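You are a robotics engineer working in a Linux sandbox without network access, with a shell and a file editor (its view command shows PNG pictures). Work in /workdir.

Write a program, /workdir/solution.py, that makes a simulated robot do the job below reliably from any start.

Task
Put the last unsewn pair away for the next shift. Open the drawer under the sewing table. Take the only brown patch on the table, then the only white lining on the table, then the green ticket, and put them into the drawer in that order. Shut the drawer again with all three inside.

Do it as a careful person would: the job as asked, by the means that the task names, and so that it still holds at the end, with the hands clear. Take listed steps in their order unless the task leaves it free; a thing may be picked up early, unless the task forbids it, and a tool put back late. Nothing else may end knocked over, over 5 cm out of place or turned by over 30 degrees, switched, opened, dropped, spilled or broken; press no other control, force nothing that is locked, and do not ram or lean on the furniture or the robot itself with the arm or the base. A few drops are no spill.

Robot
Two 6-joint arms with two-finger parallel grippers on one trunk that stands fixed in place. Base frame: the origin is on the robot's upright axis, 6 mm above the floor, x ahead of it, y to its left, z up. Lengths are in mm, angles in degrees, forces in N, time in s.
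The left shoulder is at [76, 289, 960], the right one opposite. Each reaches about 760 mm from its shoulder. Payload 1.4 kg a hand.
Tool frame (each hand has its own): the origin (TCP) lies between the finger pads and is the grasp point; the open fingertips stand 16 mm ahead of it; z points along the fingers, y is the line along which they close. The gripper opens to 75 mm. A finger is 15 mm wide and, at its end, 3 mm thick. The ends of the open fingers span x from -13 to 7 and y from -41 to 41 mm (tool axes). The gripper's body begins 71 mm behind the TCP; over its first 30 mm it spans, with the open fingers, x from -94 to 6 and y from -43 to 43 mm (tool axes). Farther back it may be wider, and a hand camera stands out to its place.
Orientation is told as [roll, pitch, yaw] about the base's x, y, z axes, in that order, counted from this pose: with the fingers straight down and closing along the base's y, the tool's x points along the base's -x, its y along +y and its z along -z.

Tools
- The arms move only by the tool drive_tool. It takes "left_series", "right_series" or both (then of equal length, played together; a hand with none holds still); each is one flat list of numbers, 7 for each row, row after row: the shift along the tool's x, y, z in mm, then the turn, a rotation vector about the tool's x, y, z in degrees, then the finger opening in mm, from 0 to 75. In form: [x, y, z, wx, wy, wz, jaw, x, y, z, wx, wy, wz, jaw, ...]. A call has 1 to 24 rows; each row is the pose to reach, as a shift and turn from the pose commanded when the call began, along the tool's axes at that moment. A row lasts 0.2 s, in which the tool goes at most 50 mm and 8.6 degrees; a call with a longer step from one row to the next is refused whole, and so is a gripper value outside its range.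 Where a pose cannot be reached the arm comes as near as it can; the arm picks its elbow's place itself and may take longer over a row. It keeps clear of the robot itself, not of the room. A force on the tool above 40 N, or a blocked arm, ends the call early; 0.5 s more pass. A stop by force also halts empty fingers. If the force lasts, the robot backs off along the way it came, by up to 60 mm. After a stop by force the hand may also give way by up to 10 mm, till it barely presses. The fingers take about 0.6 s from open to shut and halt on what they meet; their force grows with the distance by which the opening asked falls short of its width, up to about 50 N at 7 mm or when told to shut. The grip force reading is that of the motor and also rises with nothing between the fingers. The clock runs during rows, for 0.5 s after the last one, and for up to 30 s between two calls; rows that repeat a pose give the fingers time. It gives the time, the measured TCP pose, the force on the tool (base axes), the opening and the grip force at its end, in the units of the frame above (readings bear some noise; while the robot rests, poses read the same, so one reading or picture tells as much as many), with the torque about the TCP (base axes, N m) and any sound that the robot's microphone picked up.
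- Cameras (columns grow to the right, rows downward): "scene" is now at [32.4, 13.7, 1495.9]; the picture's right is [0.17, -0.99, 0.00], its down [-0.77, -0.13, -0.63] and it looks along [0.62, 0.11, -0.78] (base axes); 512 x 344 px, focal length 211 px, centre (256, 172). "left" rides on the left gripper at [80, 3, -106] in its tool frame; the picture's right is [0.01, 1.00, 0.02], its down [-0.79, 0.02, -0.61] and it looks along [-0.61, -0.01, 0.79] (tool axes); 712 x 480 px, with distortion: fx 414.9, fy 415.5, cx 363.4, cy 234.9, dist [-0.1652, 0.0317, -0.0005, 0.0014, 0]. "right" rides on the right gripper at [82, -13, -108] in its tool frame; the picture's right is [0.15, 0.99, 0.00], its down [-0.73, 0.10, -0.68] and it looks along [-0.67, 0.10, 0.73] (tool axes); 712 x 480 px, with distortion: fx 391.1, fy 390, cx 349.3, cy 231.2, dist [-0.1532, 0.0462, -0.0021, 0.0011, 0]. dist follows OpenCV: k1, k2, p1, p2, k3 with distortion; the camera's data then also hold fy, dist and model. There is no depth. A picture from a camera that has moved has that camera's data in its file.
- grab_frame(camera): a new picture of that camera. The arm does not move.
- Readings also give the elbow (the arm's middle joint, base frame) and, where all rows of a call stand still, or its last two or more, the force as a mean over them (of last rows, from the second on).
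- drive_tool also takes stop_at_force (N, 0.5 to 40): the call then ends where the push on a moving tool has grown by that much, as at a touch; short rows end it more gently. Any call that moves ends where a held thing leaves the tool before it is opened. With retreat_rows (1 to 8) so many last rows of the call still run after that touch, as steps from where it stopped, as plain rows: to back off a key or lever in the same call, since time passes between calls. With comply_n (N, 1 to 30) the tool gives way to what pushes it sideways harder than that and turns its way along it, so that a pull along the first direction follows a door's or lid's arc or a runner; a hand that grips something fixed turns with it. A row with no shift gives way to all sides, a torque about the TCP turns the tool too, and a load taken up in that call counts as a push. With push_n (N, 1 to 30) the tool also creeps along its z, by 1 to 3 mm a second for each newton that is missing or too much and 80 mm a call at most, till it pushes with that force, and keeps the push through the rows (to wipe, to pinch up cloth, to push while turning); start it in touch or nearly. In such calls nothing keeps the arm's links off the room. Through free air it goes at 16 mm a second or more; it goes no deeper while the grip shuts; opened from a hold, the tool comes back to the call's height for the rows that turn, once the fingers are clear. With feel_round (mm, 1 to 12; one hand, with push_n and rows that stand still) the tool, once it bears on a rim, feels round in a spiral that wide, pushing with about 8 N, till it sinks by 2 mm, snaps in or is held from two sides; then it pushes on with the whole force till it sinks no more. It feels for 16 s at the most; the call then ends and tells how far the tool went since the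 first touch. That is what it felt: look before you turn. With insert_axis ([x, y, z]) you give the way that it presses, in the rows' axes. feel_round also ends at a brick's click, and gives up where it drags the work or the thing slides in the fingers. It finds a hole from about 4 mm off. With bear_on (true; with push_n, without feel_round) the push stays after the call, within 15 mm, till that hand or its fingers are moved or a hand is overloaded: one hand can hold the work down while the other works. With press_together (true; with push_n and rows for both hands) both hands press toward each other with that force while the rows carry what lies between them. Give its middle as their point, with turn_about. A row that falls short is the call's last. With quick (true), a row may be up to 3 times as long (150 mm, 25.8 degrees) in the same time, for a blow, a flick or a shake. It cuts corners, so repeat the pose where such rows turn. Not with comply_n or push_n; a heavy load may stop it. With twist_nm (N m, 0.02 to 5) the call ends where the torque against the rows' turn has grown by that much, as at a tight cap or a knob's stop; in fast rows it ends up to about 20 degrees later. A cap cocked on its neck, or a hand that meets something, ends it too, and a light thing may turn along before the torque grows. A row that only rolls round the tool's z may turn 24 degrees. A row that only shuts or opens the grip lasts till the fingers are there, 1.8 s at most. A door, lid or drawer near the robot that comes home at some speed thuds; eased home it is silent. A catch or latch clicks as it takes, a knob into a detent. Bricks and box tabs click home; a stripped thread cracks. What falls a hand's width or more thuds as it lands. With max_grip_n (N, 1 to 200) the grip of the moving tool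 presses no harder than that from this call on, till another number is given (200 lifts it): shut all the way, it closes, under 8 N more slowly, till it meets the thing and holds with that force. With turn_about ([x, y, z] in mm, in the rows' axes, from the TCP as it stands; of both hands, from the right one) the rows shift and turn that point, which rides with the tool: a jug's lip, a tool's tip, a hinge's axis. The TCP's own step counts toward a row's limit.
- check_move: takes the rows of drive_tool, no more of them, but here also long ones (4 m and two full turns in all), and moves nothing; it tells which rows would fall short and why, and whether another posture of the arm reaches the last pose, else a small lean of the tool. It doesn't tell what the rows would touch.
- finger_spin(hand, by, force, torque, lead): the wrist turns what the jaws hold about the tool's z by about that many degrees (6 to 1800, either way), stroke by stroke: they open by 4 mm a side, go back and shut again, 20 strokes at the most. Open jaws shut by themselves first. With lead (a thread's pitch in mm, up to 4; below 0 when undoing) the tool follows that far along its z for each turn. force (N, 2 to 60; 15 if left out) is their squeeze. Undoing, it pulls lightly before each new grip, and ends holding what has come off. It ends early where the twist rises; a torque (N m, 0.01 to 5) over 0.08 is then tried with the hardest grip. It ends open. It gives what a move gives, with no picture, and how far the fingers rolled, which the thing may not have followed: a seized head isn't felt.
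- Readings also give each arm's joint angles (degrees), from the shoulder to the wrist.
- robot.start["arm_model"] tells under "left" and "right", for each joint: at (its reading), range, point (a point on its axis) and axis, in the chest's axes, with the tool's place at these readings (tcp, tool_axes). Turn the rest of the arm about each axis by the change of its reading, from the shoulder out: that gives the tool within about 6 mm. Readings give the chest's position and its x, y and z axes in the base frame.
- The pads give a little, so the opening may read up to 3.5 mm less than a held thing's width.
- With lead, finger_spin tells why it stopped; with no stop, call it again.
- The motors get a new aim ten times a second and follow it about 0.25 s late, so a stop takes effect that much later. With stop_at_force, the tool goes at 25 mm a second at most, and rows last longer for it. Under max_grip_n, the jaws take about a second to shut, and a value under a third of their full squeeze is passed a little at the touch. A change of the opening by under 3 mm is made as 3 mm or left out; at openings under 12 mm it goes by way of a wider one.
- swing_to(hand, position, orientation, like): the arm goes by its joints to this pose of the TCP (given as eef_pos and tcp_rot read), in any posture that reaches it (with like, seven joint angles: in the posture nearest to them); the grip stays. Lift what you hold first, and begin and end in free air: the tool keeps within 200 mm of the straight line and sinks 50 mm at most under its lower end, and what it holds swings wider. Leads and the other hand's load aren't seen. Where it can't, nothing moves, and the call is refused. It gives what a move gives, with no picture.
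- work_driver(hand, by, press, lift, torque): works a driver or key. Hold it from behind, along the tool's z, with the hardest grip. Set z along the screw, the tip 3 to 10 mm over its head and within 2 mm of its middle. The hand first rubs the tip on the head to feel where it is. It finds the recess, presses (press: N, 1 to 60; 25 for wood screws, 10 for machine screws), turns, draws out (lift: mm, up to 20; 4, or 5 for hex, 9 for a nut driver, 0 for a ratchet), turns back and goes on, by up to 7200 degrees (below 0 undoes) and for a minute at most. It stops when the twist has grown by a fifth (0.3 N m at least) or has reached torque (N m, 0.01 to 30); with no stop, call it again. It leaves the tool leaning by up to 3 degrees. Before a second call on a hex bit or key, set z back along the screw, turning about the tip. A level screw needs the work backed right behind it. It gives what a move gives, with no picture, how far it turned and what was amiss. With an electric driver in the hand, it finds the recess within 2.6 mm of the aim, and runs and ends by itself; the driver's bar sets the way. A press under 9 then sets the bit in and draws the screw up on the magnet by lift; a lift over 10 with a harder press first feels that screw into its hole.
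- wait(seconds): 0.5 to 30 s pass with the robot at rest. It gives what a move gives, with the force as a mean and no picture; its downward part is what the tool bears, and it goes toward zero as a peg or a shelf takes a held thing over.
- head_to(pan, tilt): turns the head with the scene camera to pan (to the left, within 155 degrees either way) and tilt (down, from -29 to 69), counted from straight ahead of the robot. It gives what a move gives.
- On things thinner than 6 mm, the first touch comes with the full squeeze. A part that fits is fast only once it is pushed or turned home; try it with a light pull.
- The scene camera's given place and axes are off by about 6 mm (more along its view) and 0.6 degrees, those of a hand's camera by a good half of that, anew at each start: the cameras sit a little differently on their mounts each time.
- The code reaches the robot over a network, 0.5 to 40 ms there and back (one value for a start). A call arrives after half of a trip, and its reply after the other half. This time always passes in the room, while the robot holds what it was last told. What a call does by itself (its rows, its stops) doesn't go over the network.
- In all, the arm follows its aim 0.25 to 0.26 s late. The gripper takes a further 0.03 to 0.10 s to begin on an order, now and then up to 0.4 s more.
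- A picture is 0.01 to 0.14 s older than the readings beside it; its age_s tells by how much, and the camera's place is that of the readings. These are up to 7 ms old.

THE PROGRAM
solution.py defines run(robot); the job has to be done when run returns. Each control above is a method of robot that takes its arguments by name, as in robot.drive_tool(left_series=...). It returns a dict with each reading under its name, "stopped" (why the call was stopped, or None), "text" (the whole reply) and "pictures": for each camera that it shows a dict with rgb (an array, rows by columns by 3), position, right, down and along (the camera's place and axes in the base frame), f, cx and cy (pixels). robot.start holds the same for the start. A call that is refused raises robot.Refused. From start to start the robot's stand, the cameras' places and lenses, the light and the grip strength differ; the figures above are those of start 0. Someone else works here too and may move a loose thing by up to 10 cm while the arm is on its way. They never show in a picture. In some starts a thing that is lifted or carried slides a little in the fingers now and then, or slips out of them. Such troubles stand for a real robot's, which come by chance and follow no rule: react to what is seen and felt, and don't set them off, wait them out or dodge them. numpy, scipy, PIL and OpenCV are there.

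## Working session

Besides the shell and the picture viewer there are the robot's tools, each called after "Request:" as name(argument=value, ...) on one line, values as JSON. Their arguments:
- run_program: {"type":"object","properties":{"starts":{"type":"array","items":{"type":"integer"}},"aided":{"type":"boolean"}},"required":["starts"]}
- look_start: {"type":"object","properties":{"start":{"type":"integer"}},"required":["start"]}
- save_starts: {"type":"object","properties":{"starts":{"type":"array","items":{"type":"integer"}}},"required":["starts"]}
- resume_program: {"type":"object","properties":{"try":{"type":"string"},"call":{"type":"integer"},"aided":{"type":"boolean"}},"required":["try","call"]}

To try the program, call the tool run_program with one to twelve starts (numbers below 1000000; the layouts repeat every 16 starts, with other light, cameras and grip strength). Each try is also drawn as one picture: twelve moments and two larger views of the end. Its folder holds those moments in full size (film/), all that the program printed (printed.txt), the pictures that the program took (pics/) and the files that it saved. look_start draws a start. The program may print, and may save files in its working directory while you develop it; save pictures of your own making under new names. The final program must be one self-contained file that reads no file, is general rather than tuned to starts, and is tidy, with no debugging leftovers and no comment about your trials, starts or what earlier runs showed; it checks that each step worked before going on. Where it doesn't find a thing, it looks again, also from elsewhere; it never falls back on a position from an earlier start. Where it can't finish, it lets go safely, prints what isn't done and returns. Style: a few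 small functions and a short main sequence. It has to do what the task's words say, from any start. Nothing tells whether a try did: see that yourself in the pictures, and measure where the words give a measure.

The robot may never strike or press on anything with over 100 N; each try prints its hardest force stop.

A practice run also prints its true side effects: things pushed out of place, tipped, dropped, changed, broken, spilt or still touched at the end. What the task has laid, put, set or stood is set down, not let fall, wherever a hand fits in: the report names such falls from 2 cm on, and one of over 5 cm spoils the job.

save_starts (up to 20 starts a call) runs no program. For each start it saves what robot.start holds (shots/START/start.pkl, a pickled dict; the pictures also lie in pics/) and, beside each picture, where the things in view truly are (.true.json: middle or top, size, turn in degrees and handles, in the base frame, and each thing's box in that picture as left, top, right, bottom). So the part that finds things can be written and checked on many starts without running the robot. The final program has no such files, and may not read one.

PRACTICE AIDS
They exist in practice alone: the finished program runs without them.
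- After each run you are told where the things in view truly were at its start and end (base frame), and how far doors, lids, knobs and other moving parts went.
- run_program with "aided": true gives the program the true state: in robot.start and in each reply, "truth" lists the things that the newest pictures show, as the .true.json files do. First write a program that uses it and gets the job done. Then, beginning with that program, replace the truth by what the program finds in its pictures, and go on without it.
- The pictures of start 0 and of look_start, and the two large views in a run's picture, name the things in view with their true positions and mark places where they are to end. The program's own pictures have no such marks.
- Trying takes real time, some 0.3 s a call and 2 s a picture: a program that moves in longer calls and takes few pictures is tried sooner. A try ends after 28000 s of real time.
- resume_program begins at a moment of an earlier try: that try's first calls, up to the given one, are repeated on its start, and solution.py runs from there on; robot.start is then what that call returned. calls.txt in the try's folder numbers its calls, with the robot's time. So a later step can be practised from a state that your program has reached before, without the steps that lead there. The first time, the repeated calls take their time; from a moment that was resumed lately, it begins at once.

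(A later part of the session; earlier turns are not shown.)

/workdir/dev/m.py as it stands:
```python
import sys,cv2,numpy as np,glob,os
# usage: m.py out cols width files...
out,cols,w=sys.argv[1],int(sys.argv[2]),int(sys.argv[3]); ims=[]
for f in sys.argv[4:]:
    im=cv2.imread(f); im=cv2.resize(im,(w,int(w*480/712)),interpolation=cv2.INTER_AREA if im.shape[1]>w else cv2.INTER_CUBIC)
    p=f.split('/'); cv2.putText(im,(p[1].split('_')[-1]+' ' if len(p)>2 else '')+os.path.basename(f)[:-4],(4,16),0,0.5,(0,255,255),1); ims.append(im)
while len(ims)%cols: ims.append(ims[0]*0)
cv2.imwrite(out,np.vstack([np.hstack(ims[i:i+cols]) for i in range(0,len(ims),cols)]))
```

Request:
run_program(starts=[6,7], aided=true)

```text
start 6: the program ran to its end; ended at 135 s after 125 calls; force stops 0; side effects: none; picture: runs/007_start6/film.png
truly, at the start (base frame, mm): table drawer middle [556.0, 31.0, 672.0], slid to 36.3 (shut 0.0, open 230.0); brown patch middle [599.0, -95.0, 769.0], its own corners [[515.0, -71.0, 769.0], [591.0, -183.0, 769.0], [684.0, -119.0, 769.0], [608.0, -7.0, 769.0]], 100% lying open; white lining middle [398.0, 114.0, 769.0], its own corners [[314.0, 126.0, 769.0], [402.0, 29.0, 769.0], [482.0, 110.0, 769.0], [394.0, 199.0, 769.0]], 100% lying open; green bundle ticket middle [534.0, 54.0, 769.0], its own corners [[506.0, 76.0, 769.0], [510.0, 24.0, 769.0], [561.0, 32.0, 769.0], [557.0, 83.0, 769.0]], 100% lying open; silver bobbin middle [404.0, 21.0, 666.0], turned -45.0 degrees; silver bobbin middle [432.0, -7.0, 666.0], turned -15.0 degrees; grey tie strip middle [606.0, 65.0, 770.0], its own corners [[561.0, 28.0, 769.0], [574.0, 181.0, 769.0], [588.0, 181.0, 769.0], [566.0, 41.0, 769.0]], 100% lying open; silver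 bobbin middle [461.0, -35.0, 666.0], turned 15.0 degrees
truly, at the end (base frame, mm): table drawer middle [482.0, -43.0, 672.0], slid to 140.6 (shut 0.0, open 230.0); brown patch middle [515.0, -69.0, 663.0], its own corners [[457.0, -4.0, 661.0], [463.0, -138.0, 665.0], [574.0, -135.0, 661.0], [569.0, 0.0, 661.0]], 100% lying open; drawer under the table top [456.0, -68.0, 660.0], turned -45.0 degrees; white lining middle [438.0, -23.0, 666.0], its own corners [[397.0, 51.0, 661.0], [373.0, -77.0, 671.0], [485.0, -93.0, 669.0], [503.0, 31.0, 661.0]], 100% lying open; green bundle ticket middle [416.0, -70.0, 673.0], its own corners [[396.0, -41.0, 673.0], [385.0, -91.0, 672.0], [436.0, -99.0, 673.0], [447.0, -48.0, 673.0]], 100% lying open
truly, parts that move: table drawer slides from 0 (shut) to 230 (open) mm: 36.3 at the start, 35.9 to 193.1 on the way, 140.6 at the end; bobbin slide plate slides from 0 (shut) to 50 (open) mm: 0 at the start, 0 to 0 on the way, 0 at the end; main tension knob turns from -180 (shut) to 180 (open) degrees: 0 at the start, 0 to 0 on the way, 0 at the end; needle bar slides from -1 (shut) to 32 (open) mm: 0 at the start, 0 to 0 on the way, 0 at the end; presser foot slides from 0 (shut) to 12 (open) mm: 12 at the start, 12 to 12 on the way, 12 at the end; foot lifter lever turns from 0 (shut) to 80 (open) degrees: 80 at the start, 80 to 80 on the way, 80 at the end; foot pressure knob turns from -180 (shut) to 180 (open) degrees: 0 at the start, 0 to 0 on the way, 0 at the end; feed dog slides from -5 (shut) to 5 (open) mm: 0 at the start, 0 to 0 on the way, 0 at the end
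]
98 106.9 shift/line r [21.3 28.6 15.9] [ 57  -2 -47] F [6 0 0] w 0.0 40
    TRUE green bundle ticket [14.8 28.5  0.5] top 0 1.0 [14 63  0] [-23  27   0] [16 -8  0] [52 29  0]
99  PIC right
100 108.0 line r [21.4 27.8 24.4] [ 59  -1 -46] F [-4  2  1] w 0.0 40
101 108.9 shift/line r [18.9 28.1 46.5] [ 61   0 -46] F [ 0  0 -3] w 0.0 40
    TRUE green bundle ticket [-37.5  26.9 -95.5] top -96 1.0 [-31  62 -96] [-74  34 -96] [-44  -8 -96] [  0  21 -96]
green bundle ticket take right 30 0 90 60
<19>
102 113.3 travel r [-45.5  26.5  18.1] [33  0 77] F [2 0 3] w 54.3 0
103 114.2 travel r [-54.6  25.   32.6] [30  0 89] F [ 2 -2  0] w 54.3 0
104  PIC right
105 115.1 reach/line r [-57.1  25.9   3.5] [30  0 90] F [0 1 5] w 54.3 0
106 117.6 line r [19.9 25.8  4.8] [29  0 90] F [-3  1  2] w 54.3 0
107  PIC right
    TRUE green bundle ticket [-37.5  26.9 -95.5] top -96 1.0 [-31  62 -96] [-74  34 -96] [-44  -8 -96] [  0  21 -96]
lower tip [  6.2  25.6 -19.6]
108 118.8 line r [ 1.4 27.6 -2.5] [31  0 91] F [ 4 -1 -6] w 54.3 0
109  PIC right
110 120.1 grip r [ 3.9 27.3 12.7] [28  1 90] F [-4  0  2] w 0.0 40
111  PIC right
    TRUE green bundle ticket [-37.5  26.9 -95.5] top -96 1.0 [-31  62 -96] [-74  34 -96] [-44  -8 -96] [  0  21 -96]
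112 121.0 shift/line r [ 2.7 26.1 17.6] [29  1 91] F [ 2 -1 -4] w 0.0 40
113 123.1 line r [-98.9 -21.7  18.6] [45  0 90] F [ 3 -1 -3] w 0.0 40
114  PIC right
    TRUE green bundle ticket [-37.5  26.9 -95.5] top -96 1.0 [-31  62 -96] [-74  34 -96] [-44  -8 -96] [  0  21 -96]
115 124.7 line r [-54.6 -21.1 -30.8] [59  0 90] F [-3  3  4] w 0.0 40
116  PIC right
    TRUE green bundle ticket [-37.5  26.9 -95.5] top -96 1.0 [-31  62 -96] [-74  34 -96] [-44  -8 -96] [  0  21 -96]
117 126.8 line r [-36.  -18.2 -91.8] [60  1 91] F [-3  2  3] w 0.0 40
118  PIC right
    TRUE green bundle ticket [-37.5  26.9 -95.5] top -96 1.0 [-31  62 -96] [-74  34 -96] [-44  -8 -96] [  0  21 -96]
119 127.9 grip r [-35.  -20.  -91.3] [60  0 90] F [-2  1  3] w 14.0 0
    TRUE green bundle ticket [-37.5  26.9 -95.5] top -96 1.0 [-31  62 -96] [-74  34 -96] [-44  -8 -96] [  0  21 -96]
120 129.8 line r [-72.9 -20.5 -73.2] [59  0 89] F [ 4  0 -2] w 13.8 0
121  PIC right
    TRUE green bundle ticket [-37.5  26.9 -95.5] top -96 1.0 [-31  62 -96] [-74  34 -96] [-44  -8 -96] [  0  21 -96]
122 131.1 shift/line r [-81.2 -14.7  28.1] [61  2 91] F [ 0  0 -4] w 14.0 0
123  PIC right
124 135.1 park/travel r [-545.9 -154.6  346.3] [  59 -109    1] F [ 1  0 -3] w 14.0 0
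125  PIC scene

start 7: the program ran to its end; ended at 149 s after 127 calls; force stops 0; side effects: none; picture: runs/007_start7/film.png
truly, at the start (base frame, mm): table drawer middle [708.0, -6.0, 673.0], slid to 0.0 (shut 0.0, open 230.0); brown patch middle [728.0, -158.0, 770.0], its own corners [[643.0, -134.0, 770.0], [720.0, -245.0, 770.0], [812.0, -181.0, 770.0], [735.0, -70.0, 770.0]], 100% lying open; white lining middle [524.0, 49.0, 769.0], its own corners [[440.0, 60.0, 769.0], [529.0, -37.0, 769.0], [608.0, 46.0, 769.0], [519.0, 134.0, 769.0]], 100% lying open; green bundle ticket middle [660.0, -10.0, 769.0], its own corners [[632.0, 12.0, 769.0], [637.0, -39.0, 769.0], [688.0, -32.0, 769.0], [683.0, 20.0, 769.0]], 100% lying open; grey tie strip middle [732.0, 2.0, 771.0], its own corners [[687.0, -36.0, 770.0], [699.0, 117.0, 770.0], [713.0, 118.0, 770.0], [692.0, -23.0, 770.0]], 100% lying open
truly, at the end (base frame, mm): table drawer middle [570.0, -147.0, 673.0], slid to 196.5 (shut 0.0, open 230.0); brown patch middle [612.0, -181.0, 664.0], its own corners [[645.0, -99.0, 662.0], [526.0, -163.0, 663.0], [579.0, -262.0, 669.0], [698.0, -198.0, 662.0]], 100% lying open; drawer under the table top [545.0, -173.0, 661.0], turned -44.0 degrees; white lining middle [574.0, -173.0, 669.0], its own corners [[506.0, -145.0, 664.0], [590.0, -244.0, 673.0], [613.0, -220.0, 670.0], [530.0, -126.0, 663.0]], 70% lying open; green bundle ticket middle [554.0, -199.0, 668.0], its own corners [[521.0, -186.0, 663.0], [541.0, -234.0, 666.0], [587.0, -211.0, 673.0], [567.0, -164.0, 671.0]], 100% lying open
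truly, parts that move: table drawer slides from 0 (shut) to 230 (open) mm: 0 at the start, 0 to 196.5 on the way, 196.5 at the end; bobbin slide plate slides from 0 (shut) to 50 (open) mm: 0 at the start, 0 to 0 on the way, 0 at the end; presser foot slides from 0 (shut) to 12 (open) mm: 12 at the start, 12 to 12 on the way, 12 at the end; needle bar slides from -1 (shut) to 32 (open) mm: 0 at the start, 0 to 0 on the way, 0 at the end; main tension knob turns from -180 (shut) to 180 (open) degrees: 0 at the start, 0 to 0 on the way, 0 at the end; thread take-up lever turns from -2 (shut) to 58 (open) degrees: 0 at the start, 0 to 0 on the way, 0 at the end; foot lifter lever turns from 0 (shut) to 80 (open) degrees: 80 at the start, 80 to 80 on the way, 80 at the end; foot pressure knob turns from -180 (shut) to 180 (open) degrees: 0 at the start, 0 to 0 on the way, 0 at the end
15 -1  0] [45 42  0]
99  PIC right
100 112.5 line r [18.4 31.3  5.7] [ 50   0 -90] F [-2  1 -2] w 0.0 46
101 113.5 shift/line r [15.6 31.1 35.2] [ 51   1 -89] F [ 0  0 -4] w 0.0 47
    TRUE green bundle ticket [ 5.7 34.3 -0.1] top -0 1.0 [-2 69  0] [-31  26   0] [13  0  0] [43 42  0]
green bundle ticket take right 15 0 90 60
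<26>
102 117.8 travel r [-34.2  32.1  42.8] [26  0 37] F [ 3 -1  1] w 53.8 0
103 120.4 travel r [-55.   35.3  32.5] [15  0 90] F [-3  3  4] w 53.8 0
104  PIC right
105 121.3 reach/line r [-54.9  35.7   4.8] [15  0 90] F [-1  1  5] w 53.8 0
106 122.1 reach/shift/line r [-56.2  33.8   0.4] [15  0 90] F [-1  1  5] w 53.8 0
107 124.6 line r [15.1 33.3  7. ] [15  0 90] F [-9  3  6] w 53.8 0
108  PIC right
    TRUE green bundle ticket [ 5.7 34.3 -0.1] top -0 1.0 [-2 69  0] [-31  26   0] [13  0  0] [43 42  0]
lower tip [  8.   33.4 -20.1]
109 125.8 line r [ 5.3 36.3 -0.8] [16  0 91] F [ 2 -1 -2] w 53.8 0
110  PIC right
111 127.1 grip r [ 5.9 35.7  4.7] [15  0 90] F [ 1  0 -2] w 1.5 57
112  PIC right
    TRUE green bundle ticket [ 7.1 34.3  3.9] top 12 1.0 [ 0 69  5] [-28  26  12] [15  0  1] [43 42  0]
113 128.1 shift/line r [ 4.6 36.7 15.2] [15  0 90] F [ 3 -3 -8] w 1.5 58
114 130.2 line r [-101.5  -14.4   15. ] [37  1 91] F [ 2  0 -3] w 1.5 58
115  PIC right
    TRUE green bundle ticket [-100.1  -14.8   13.9] top 36 1.0 [-106   20   20] [-129  -24   36] [-94 -48   9] [-71  -6  -8]
116 131.8 line r [-53.3 -22.5 -28.7] [59  0 90] F [-7  6  2] w 1.5 58
117  PIC right
    TRUE green bundle ticket [-55.  -25.2 -30.1] top 2 0.73 [-58   9 -23] [-73 -33   2] [-51 -61 -36] [-36 -18 -61]
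118 133.9 line r [-35.3 -19.6 -87.2] [59  1 90] F [-6  6  4] w 1.5 58
119  PIC right
    TRUE green bundle ticket [-34.5 -23.3 -87.1] top -57 0.86 [-40  11 -82] [-56 -32 -57] [-31 -58 -94] [  -5  -15 -106]
120 140.6 grip r [-34.9 -20.6 -86.4] [59  1 90] F [0 0 1] w 14.6 0
    TRUE green bundle ticket [-30.2 -23.3 -84.1] top -62 1.0 [-36  11 -79] [-60 -31 -62] [-25 -57 -89] [   0  -15 -105]
121 142.5 line r [-81.6 -17.3 -81.3] [61  1 91] F [ 3 -3 -3] w 14.6 0
122  PIC right
    TRUE green bundle ticket [-76.1 -17.9 -79.1] top -57 0.96 [-81  17 -74] [-104  -26  -57] [-71 -52 -85] [ -46  -10 -101]
123 143.8 shift/line r [-81.9 -17.2  26.6] [61  1 91] F [ 1  1 -3] w 14.6 0
124  PIC right
125 148.1 park/travel r [-616.3  -39.3  326.8] [  59 -110    9] F [-2 -3  2] w 14.6 0
126 149.0 park/travel r [-646.7   14.9  348.6] [  58 -122    1] F [ 0 -1 -2] w 14.6 0
127  PIC scene
```

```bash
cd /workdir; grep -v PIC runs/007_start6/printed.txt | sed 's/TRUE [a-z]* //; s/  */ /g' | sed -n '6,58p' | cut -c1-110;  python3 dev/m.py dev/o.png 5 380 $(ls runs/007_start6/pics/*.png | grep -v '000_' | sed -n '2,26p')
```

```text
6 12.7 travel r [-102.7 -21.7 -32.3] [ 41 19 102] F [ 0 -2 1] w 34.0 0
8 13.7 reach/line r [-68.7 -5.1 -60.9] [ 40 20 103] F [-2 2 5] w 34.0 0
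9 14.4 reach/shift/line r [-66.2 -8.3 -62.4] [ 40 20 103] F [-1 1 2] w 34.0 0
11 15.7 reach/line r [-37.1 5.3 -89.1] [ 40 20 103] F [-3 1 4] w 34.0 0
12 16.4 reach/shift/line r [-35.3 3.8 -90.2] [ 40 20 103] F [-3 1 3] w 34.0 0
13 17.5 grip r [-32.2 3. -88. ] [ 39 20 101] F [-1 -1 2] w 9.7 52
15 21.1 line r [-199.8 -2.2 -96.6] [ 63 31 116] F [ 5 0 -1] w 9.7 52
drawer 193.1
16 21.8 line r [-198.1 -2.5 -97.2] [ 63 31 116] F [ 1 -1 -1] w 9.7 52
17 22.9 grip r [-199.1 -1.8 -97.1] [ 63 31 116] F [ 1 0 -1] w 23.7 0
18 23.8 shift/line r [-216. -11.4 -60.4] [ 64 32 117] F [ 2 -1 -2] w 23.7 0
drawer 193.1
brown patch slide right (60, 0, 0)
<26>
19 27.0 travel r [ 75.2 -120. 54.5] [59 0 0] F [-11 7 0] w 0.0 40
21 27.9 reach/line r [ 77.4 -120.3 29.2] [59 0 0] F [ 4 -3 2] w 0.0 40
22 28.6 reach/shift/line r [ 71.8 -117.7 15.5] [60 0 1] F [ 5 -3 0] w 0.0 40
24 30.3 shift/line r [ 95.1 -130.3 13.8] [54 -4 -4] F [-5 1 9] w 0.0 40
 patch [ 95. -129.1 0.5] top 0 1.0 [ 44 -57 0] [ 34 -192 0] [ 146 -201 0] [156 -65 0]
26 31.8 line r [ 50.6 -125.5 14.8] [57 -2 -3] F [ 6 -2 2] w 0.0 40
27 33.8 line r [ 47.1 -58.8 14.8] [57 -2 -3] F [ 5 -2 2] w 0.0 40
 patch [ 46.1 -63.4 0.5] top 0 1.0 [ 8 16 0] [ -25 -114 -4] [ 84 -143 0] [117 -11 0]
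28 35.1 shift/line r [ 36.5 -49.1 15.1] [56 -2 -3] F [ 5 -3 3] w 0.0 40
 patch [ 36.2 -53.5 -0.5] top 0 1.0 [-1 26 0] [ -34 -105 -8] [ 73 -133 0] [107 -2 0]
30 36.4 line r [ 38. -50.2 24. ] [59 0 -1] F [-6 1 1] w 0.0 40
31 37.3 shift/line r [ 32.1 -48.9 43.3] [61 1 1] F [ 0 -1 -2] w 0.0 40
 patch [ 29.1 -50.7 -1.5] top 2 1.0 [-6 31 -2] [ -41 -100 -18] [ 62 -132 0] [102 -2 0]
brown patch take right 20 0 90 60
<24>
32 41.0 travel r [-55.4 -51.5 33.4] [20 0 89] F [ 2 0 -1] w 53.6 0
34 41.9 reach/line r [-54.6 -51.3 4.7] [20 0 90] F [-1 1 6] w 53.6 0
35 42.6 reach/shift/line r [-56.1 -50.1 1. ] [20 0 90] F [-2 0 4] w 53.6 0
36 45.1 line r [ 12.8 -53.2 6.3] [20 0 90] F [-8 2 6] w 53.4 0
 patch [ 34. -42.9 -105.5] top -100 1.0 [ 39 45 -108] [ -51 -54 -104] [ 29 -131 -108] [ 121 -31 -108]
lower tip [ 3.5 -53.2 -20.1]
38 46.2 line r [ -1. -49.9 -1. ] [21 0 91] F [ 2 0 -2] w 53.6 0
40 47.6 grip r [ 1.7 -49.9 11.9] [18 1 90] F [-1 0 -1] w 0.0 35
 patch [ 34. -42.9 -105.5] top -100 1.0 [ 39 45 -108] [ -51 -54 -104] [ 29 -131 -108] [ 121 -31 -108]
42 48.5 shift/line r [ -2.1 -49.8 15.5] [20 1 91] F [ 1 -1 -4] w 0.0 35
43 50.4 line r [-97.6 -19. 18.5] [40 1 91] F [ 4 -1 -5] w 0.0 35
 patch [ 34. -42.9 -105.5] top -100 1.0 [ 39 45 -108] [ -51 -54 -104] [ 29 -131 -108] [ 121 -31 -108]
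45 51.8 line r [-77. -21.3 -31.4] [59 0 90] F [-3 1 2] w 0.0 35
 patch [ 34. -42.9 -105.5] top -100 1.0 [ 39 45 -108] [ -51 -54 -104] [ 29 -131 -108] [ 121 -31 -108]
47 53.9 line r [-58.6 -19.3 -91. ] [60 1 90] F [-3 1 4] w 0.0 35
 patch [ 34. -42.9 -105.5] top -100 1.0 [ 39 45 -108] [ -51 -54 -104] [ 29 -131 -108] [ 121 -31 -108]
49 55.0 grip r [-52.1 -21.7 -88.3] [59 0 89] F [-1 1 3] w 14.0 0
 patch [ 33.3 -42.2 -105.5] top -100 1.0 [ 38 45 -108] [ -52 -54 -104] [ 29 -131 -108] [ 120 -31 -108]
50 56.9 line r [-82.9 -24.1 -64.4] [56 -1 88] F [ 5 -1 -2] w 13.8 0
 patch [ 33.3 -42.2 -105.5] top -100 1.0 [ 38 45 -108] [ -52 -54 -104] [ 29 -131 -108] [ 120 -31 -108]
52 58.2 shift/line r [-104.3 -14.5 31.8] [61 2 92] F [ 1 0 -3] w 14.0 0
white lining slide right (70, 0, 0)
<28>
54 61.5 travel r [ 79.6 169.3 56.7] [70 1 1] F [-12 -1 0] w 0.0 40
```

View /workdir/dev/o.png

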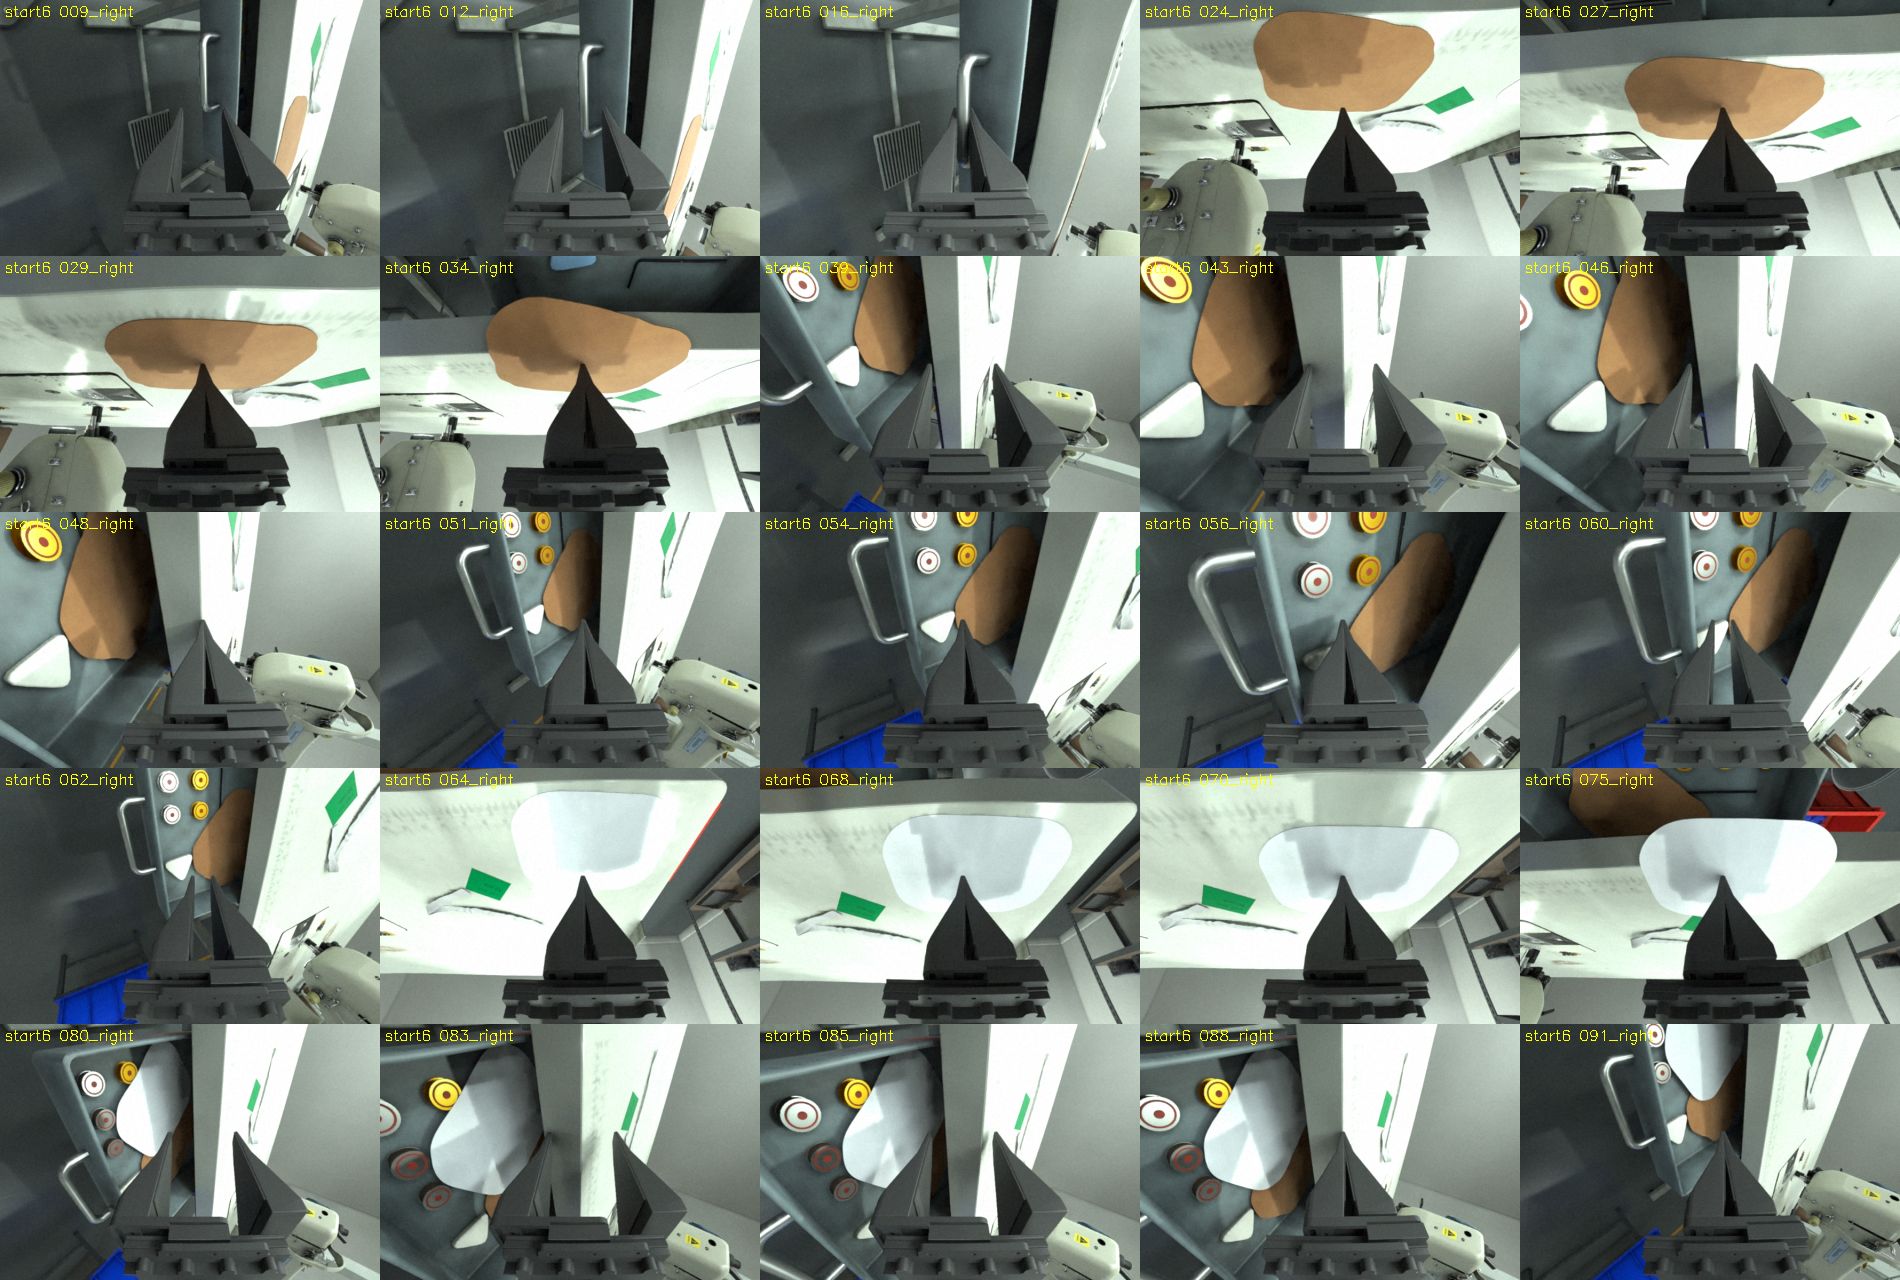

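```bash
cd /workdir; python3 - <<'E'
import pickle,glob
last=None
for f in sorted(glob.glob('runs/007_start6/f*.pkl')):
    n=pickle.load(open(f,'rb'))['alltruth']['table drawer']['now']
    if n!=last: print(f,n)
    last=n
E
grep -v PIC runs/007_start6/printed.txt | sed 's/TRUE [a-z]* //; s/  */ /g' | sed -n '59,72p' | cut -c1-110; echo; grep -v 'PIC\|reach/\|^<' runs/007_start7/printed.txt | sed 's/TRUE [a-z]* //; s/  */ /g' | sed -n '7,82p' | cut -c1-110;  python3 dev/m.py dev/o.png 5 380 $(ls runs/007_start7/pics/*.png | grep -v '000_' | sed -n '9,10p;12,13p;15p;22,23p;25,26p;28p;35,36p;38p;41,42p')
```

```text
runs/007_start6/f004_scene.pkl 36.3
runs/007_start6/f014_right.pkl 35.9
runs/007_start6/f020_right.pkl 138.6
runs/007_start6/f051_right.pkl 140.0
runs/007_start6/f082_right.pkl 139.6
runs/007_start6/f085_right.pkl 140.5
runs/007_start6/f121_right.pkl 140.6
56 62.2 reach/line r [ 81.7 171. 32.7] [69 1 1] F [ 1 -1 2] w 0.0 40
57 63.0 reach/shift/line r [ 80. 171.3 21.2] [69 1 1] F [6 0 1] w 0.0 40
59 64.8 shift/line r [103.1 173.9 12. ] [64 2 2] F [-5 0 10] w 0.0 40
 lining [102.9 172.2 0.5] top 0 1.0 [ 51 239 0] [ 46 108 0] [160 109 0] [159 236 0]
61 66.7 line r [ 43.6 172.5 12.6] [67 1 1] F [6 1 4] w 0.0 40
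62 69.6 line r [34.5 61.3 10.6] [68 0 0] F [-5 2 3] w 0.0 41
 lining [33.8 66. -0.5] top 0 1.0 [-18 133 -4] [-22 2 -4] [92 4 0] [ 90 130 0]
63 70.5 shift/line r [34.3 60.8 11.2] [67 0 0] F [5 1 3] w 0.0 40
 lining [33.1 65.3 -0.5] top 0 1.0 [-18 133 -4] [-23 1 -4] [91 4 0] [ 90 129 0]
65 71.7 line r [36. 61. 21.4] [69 0 1] F [-8 1 1] w 0.0 40
66 72.6 shift/line r [30.4 61.4 40.1] [71 1 1] F [ 0 0 -3] w 0.0 40
 lining [28.2 66. -1.5] top 2 1.0 [-20 135 -4] [-30 4 -10] [83 2 0] [ 87 127 0]
white lining take right 30 0 90 50
<1>

15 22.7 line r [-191. -5.3 -92.9] [55 -2 87] F [10 -1 -3] w 9.7 60
16 23.4 line r [-202.9 -5.7 -93. ] [56 -2 86] F [11 -4 -6] w 9.7 60
drawer 196.5
17 24.2 line r [-201.1 -5. -93. ] [56 -2 86] F [ 0 -1 0] w 9.7 60
18 25.1 grip r [-202.6 -3.4 -93.6] [56 -2 87] F [ 0 1 -1] w 23.7 0
19 26.0 shift/line r [-226.4 -5.2 -59.8] [57 -2 86] F [ 3 -3 -4] w 23.7 0
drawer 196.5
brown patch slide right (40, -15, 0)
20 29.3 travel r [ 76.3 -120.4 57. ] [ 38 -19 -12] F [-14 10 1] w 0.0 46
25 32.6 shift/line r [ 90.6 -131.4 11.4] [ 32 -20 -14] F [-2 2 6] w 0.0 46
 patch [ 93.8 -134.2 0.9] top 1 1.0 [ 54 -55 1] [ 23 -187 1] [ 132 -213 1] [164 -81 1]
27 34.4 line r [ 44.5 -126.2 12.7] [ 35 -20 -13] F [ 9 -6 -2] w 0.0 46
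28 36.5 line r [ 39.9 -58.4 12.4] [ 36 -20 -13] F [ 4 -4 -1] w 0.0 46
 patch [ 38.6 -66.4 -1.1] top 1 1.0 [37 21 1] [-45 -84 -16] [ 38 -155 1] [125 -50 1]
29 37.6 shift/line r [ 36. -49.9 12.3] [ 36 -20 -13] F [ 3 -3 0] w 0.0 46
 patch [ 35.2 -58.6 -1.1] top 2 1.0 [33 29 1] [-48 -75 -19] [ 35 -147 1] [121 -42 1]
31 38.8 line r [ 33.1 -48.9 13.4] [ 39 -19 -12] F [-7 5 1] w 0.0 46
32 39.7 shift/line r [ 32.6 -49.1 41.6] [ 39 -19 -12] F [-1 0 -2] w 0.0 46
 patch [ 32.4 -57.2 -2.1] top 2 1.0 [31 31 1] [-48 -73 -25] [ 31 -145 1] [118 -40 1]
brown patch take right 15 0 90 60
33 43.4 travel r [-54.5 -59.4 38. ] [15 -1 89] F [1 0 2] w 53.8 0
36 46.9 line r [ 14.2 -59.3 2.2] [15 0 90] F [-9 6 6] w 53.8 0
 patch [ 33.8 -58.6 -5.1] top 10 0.79 [28 29 6] [ 3 -73 -61] [ 23 -146 8] [112 -45 1]
lower tip [ 6.8 -59.1 -24.8]
38 48.0 line r [ 3.5 -53.7 -6.6] [16 0 91] F [ 4 -3 -5] w 53.8 0
40 49.4 grip r [ 2.9 -54.6 -3.5] [16 0 91] F [ 1 -2 0] w 0.0 46
 patch [ 26. -59.2 -8.1] top 8 0.84 [37 27 3] [-20 -57 -66] [ 2 -145 -1] [106 -61 1]
42 50.4 shift/line r [ 4.9 -56.4 14.7] [15 0 90] F [ 3 -3 -4] w 0.0 46
43 52.5 line r [-97.5 -18.4 17.5] [37 1 91] F [ 4 -4 -3] w 0.0 46
 patch [ 25.3 -59.9 -6.1] top 4 0.98 [44 25 1] [-46 -54 -46] [ 1 -145 0] [110 -65 1]
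45 54.0 line r [-77.5 -20.1 -30.3] [59 0 90] F [-6 6 3] w 0.0 46
 patch [ 25.3 -59.9 -6.1] top 4 0.98 [44 25 1] [-46 -54 -46] [ 1 -145 0] [110 -65 1]
47 56.1 line r [-60. -19.3 -90.1] [60 0 90] F [-1 0 0] w 0.0 46
 patch [ 25.3 -59.9 -6.1] top 4 0.98 [44 25 1] [-46 -54 -46] [ 1 -145 0] [110 -65 1]
49 57.3 grip r [-59. -20. -89.6] [60 0 90] F [-4 2 1] w 14.0 0
 patch [ 25.3 -59.9 -6.1] top 4 0.98 [44 25 1] [-46 -54 -46] [ 1 -145 0] [110 -65 1]
50 59.2 line r [-105.1 -17.1 -80.5] [61 1 91] F [ 4 -3 -3] w 14.0 0
 patch [ 25.3 -59.9 -6.1] top 4 0.98 [44 25 1] [-46 -54 -46] [ 1 -145 0] [110 -65 1]
52 60.6 shift/line r [-105.2 -18. 28.6] [61 0 91] F [ 1 -1 -4] w 14.0 0
white lining slide right (60, 0, 0)
54 63.9 travel r [ 79.6 170.3 54.3] [59 1 1] F [-11 3 -1] w 0.0 46
59 67.2 shift/line r [103.9 166.7 9.7] [54 -1 -1] F [-8 1 8] w 0.0 46
 lining [103.2 166.3 -0.1] top 1 1.0 [ 49 232 0] [ 48 101 0] [162 106 0] [157 231 0]
61 69.0 line r [ 43.5 169.9 10.3] [57 -1 -1] F [7 0 2] w 0.0 46
62 71.9 line r [32.5 59.6 8. ] [59 -1 -1] F [-7 4 1] w 0.0 46
 lining [31.5 62.3 -0.1] top 1 1.0 [-23 128 -3] [-23 -4 -3] [91 3 0] [ 86 128 0]
63 72.8 shift/line r [32.6 59.2 8.3] [58 -1 -2] F [ 6 -2 3] w 0.0 46
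 lining [32.2 61.6 -0.1] top 1 1.0 [-22 128 -3] [-22 -4 -3] [92 2 0] [ 87 128 0]
65 74.0 line r [32.9 59.3 17.4] [59 0 0] F [-11 5 0] w 0.0 46
66 74.9 shift/line r [27.6 62.9 35.2] [61 1 1] F [ 5 -3 -3] w 0.0 46
 lining [29.3 63.1 -1.1] top 1 1.0 [-23 129 -5] [-24 -2 -6] [88 3 0] [ 84 128 0]
white lining take right 15 0 90 60
67 79.1 travel r [-56.4 63.8 32.2] [15 0 90] F [-2 1 4] w 54.3 0
70 82.6 line r [15.2 61.7 7.7] [14 0 90] F [-8 2 6] w 54.2 0
 lining [29.3 63.1 -1.1] top 1 1.0 [-23 129 -5] [-24 -2 -6] [88 3 0] [ 84 128 0]
lower tip [ 8.2 61.5 -19.4]
72 83.8 line r [ 4.9 65.2 0.3] [16 0 91] F [ 2 -1 -1] w 54.3 0
74 85.2 grip r [ 5.4 64.7 4.8] [15 0 90] F [ 1 0 -2] w 1.5 60
 lining [27.9 61.7 1.9] top 14 1.0 [-23 128 3] [-28 0 8] [85 0 0] [ 84 125 0]
76 86.1 shift/line r [ 3.9 65.3 14.9] [15 0 90] F [ 3 -2 -7] w 1.5 60
77 88.5 line r [-101.9 -15.4 12.9] [38 1 91] F [ 1 1 -2] w 1.5 60
 lining [-98.7 -16.3 -11.1] top 41 0.44 [-120 50 35] [-128 -77 34] [-82 -77 -63] [-84 47 -62]
79 90.0 line r [-70.3 -21. -30.1] [59 0 89] F [-5 5 2] w 1.5 60
 lining [-65.6 -25.8 -50.1] top 7 0.48 [-89 42 -11] [-94 -84 -1] [-56 -90 -96] [ -56 34 -101]
81 92.2 line r [-52.6 -19.9 -89.2] [59 1 91] F [-5 4 2] w 1.5 60
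 lining [-51.4 -24.5 -89.1] top -52 0.53 [-78 41 -71] [-78 -84 -62] [-54 -87 -99] [ -60 37 -104]
83 93.6 grip r [-52.7 -20.4 -89. ] [59 1 91] F [-1 0 0] w 13.6 0
 lining [-50.7 -25.2 -87.1] top -53 0.59 [-78 42 -67] [-80 -87 -59] [-54 -87 -99] [ -59 37 -104]
84 95.5 line r [-98.9 -17.3 -80.5] [61 1 91] F [ 3 -3 -3] w 13.6 0
 lining [-56.4 -25.2 -96.1] top -84 0.64 [-91 40 -95] [-91 -90 -97] [-56 -87 -99] [ -59 38 -104]
86 96.9 shift/line r [-98.9 -18. 27.9] [61 1 91] F [-1 -1 -3] w 13.6 0
green bundle ticket slide right (50, 0, -90)
88 101.2 travel r [ 60.7 -13.1 32.1] [ 53 -1 -41] F [-9 4 1] w 0.0 46
89 103.1 travel r [146.1 28.7 55.6] [ 50 0 -89] F [-10 4 0] w 0.0 46
94 106.4 shift/line r [164.8 26.1 5.9] [ 45 -2 -92] F [-12 4 6] w 0.0 46
 bundle ticket [151.3 25.8 -0.1] top -0 1.0 [144 60 0] [115 18 0] [159 -9 0] [188 34 0]
```

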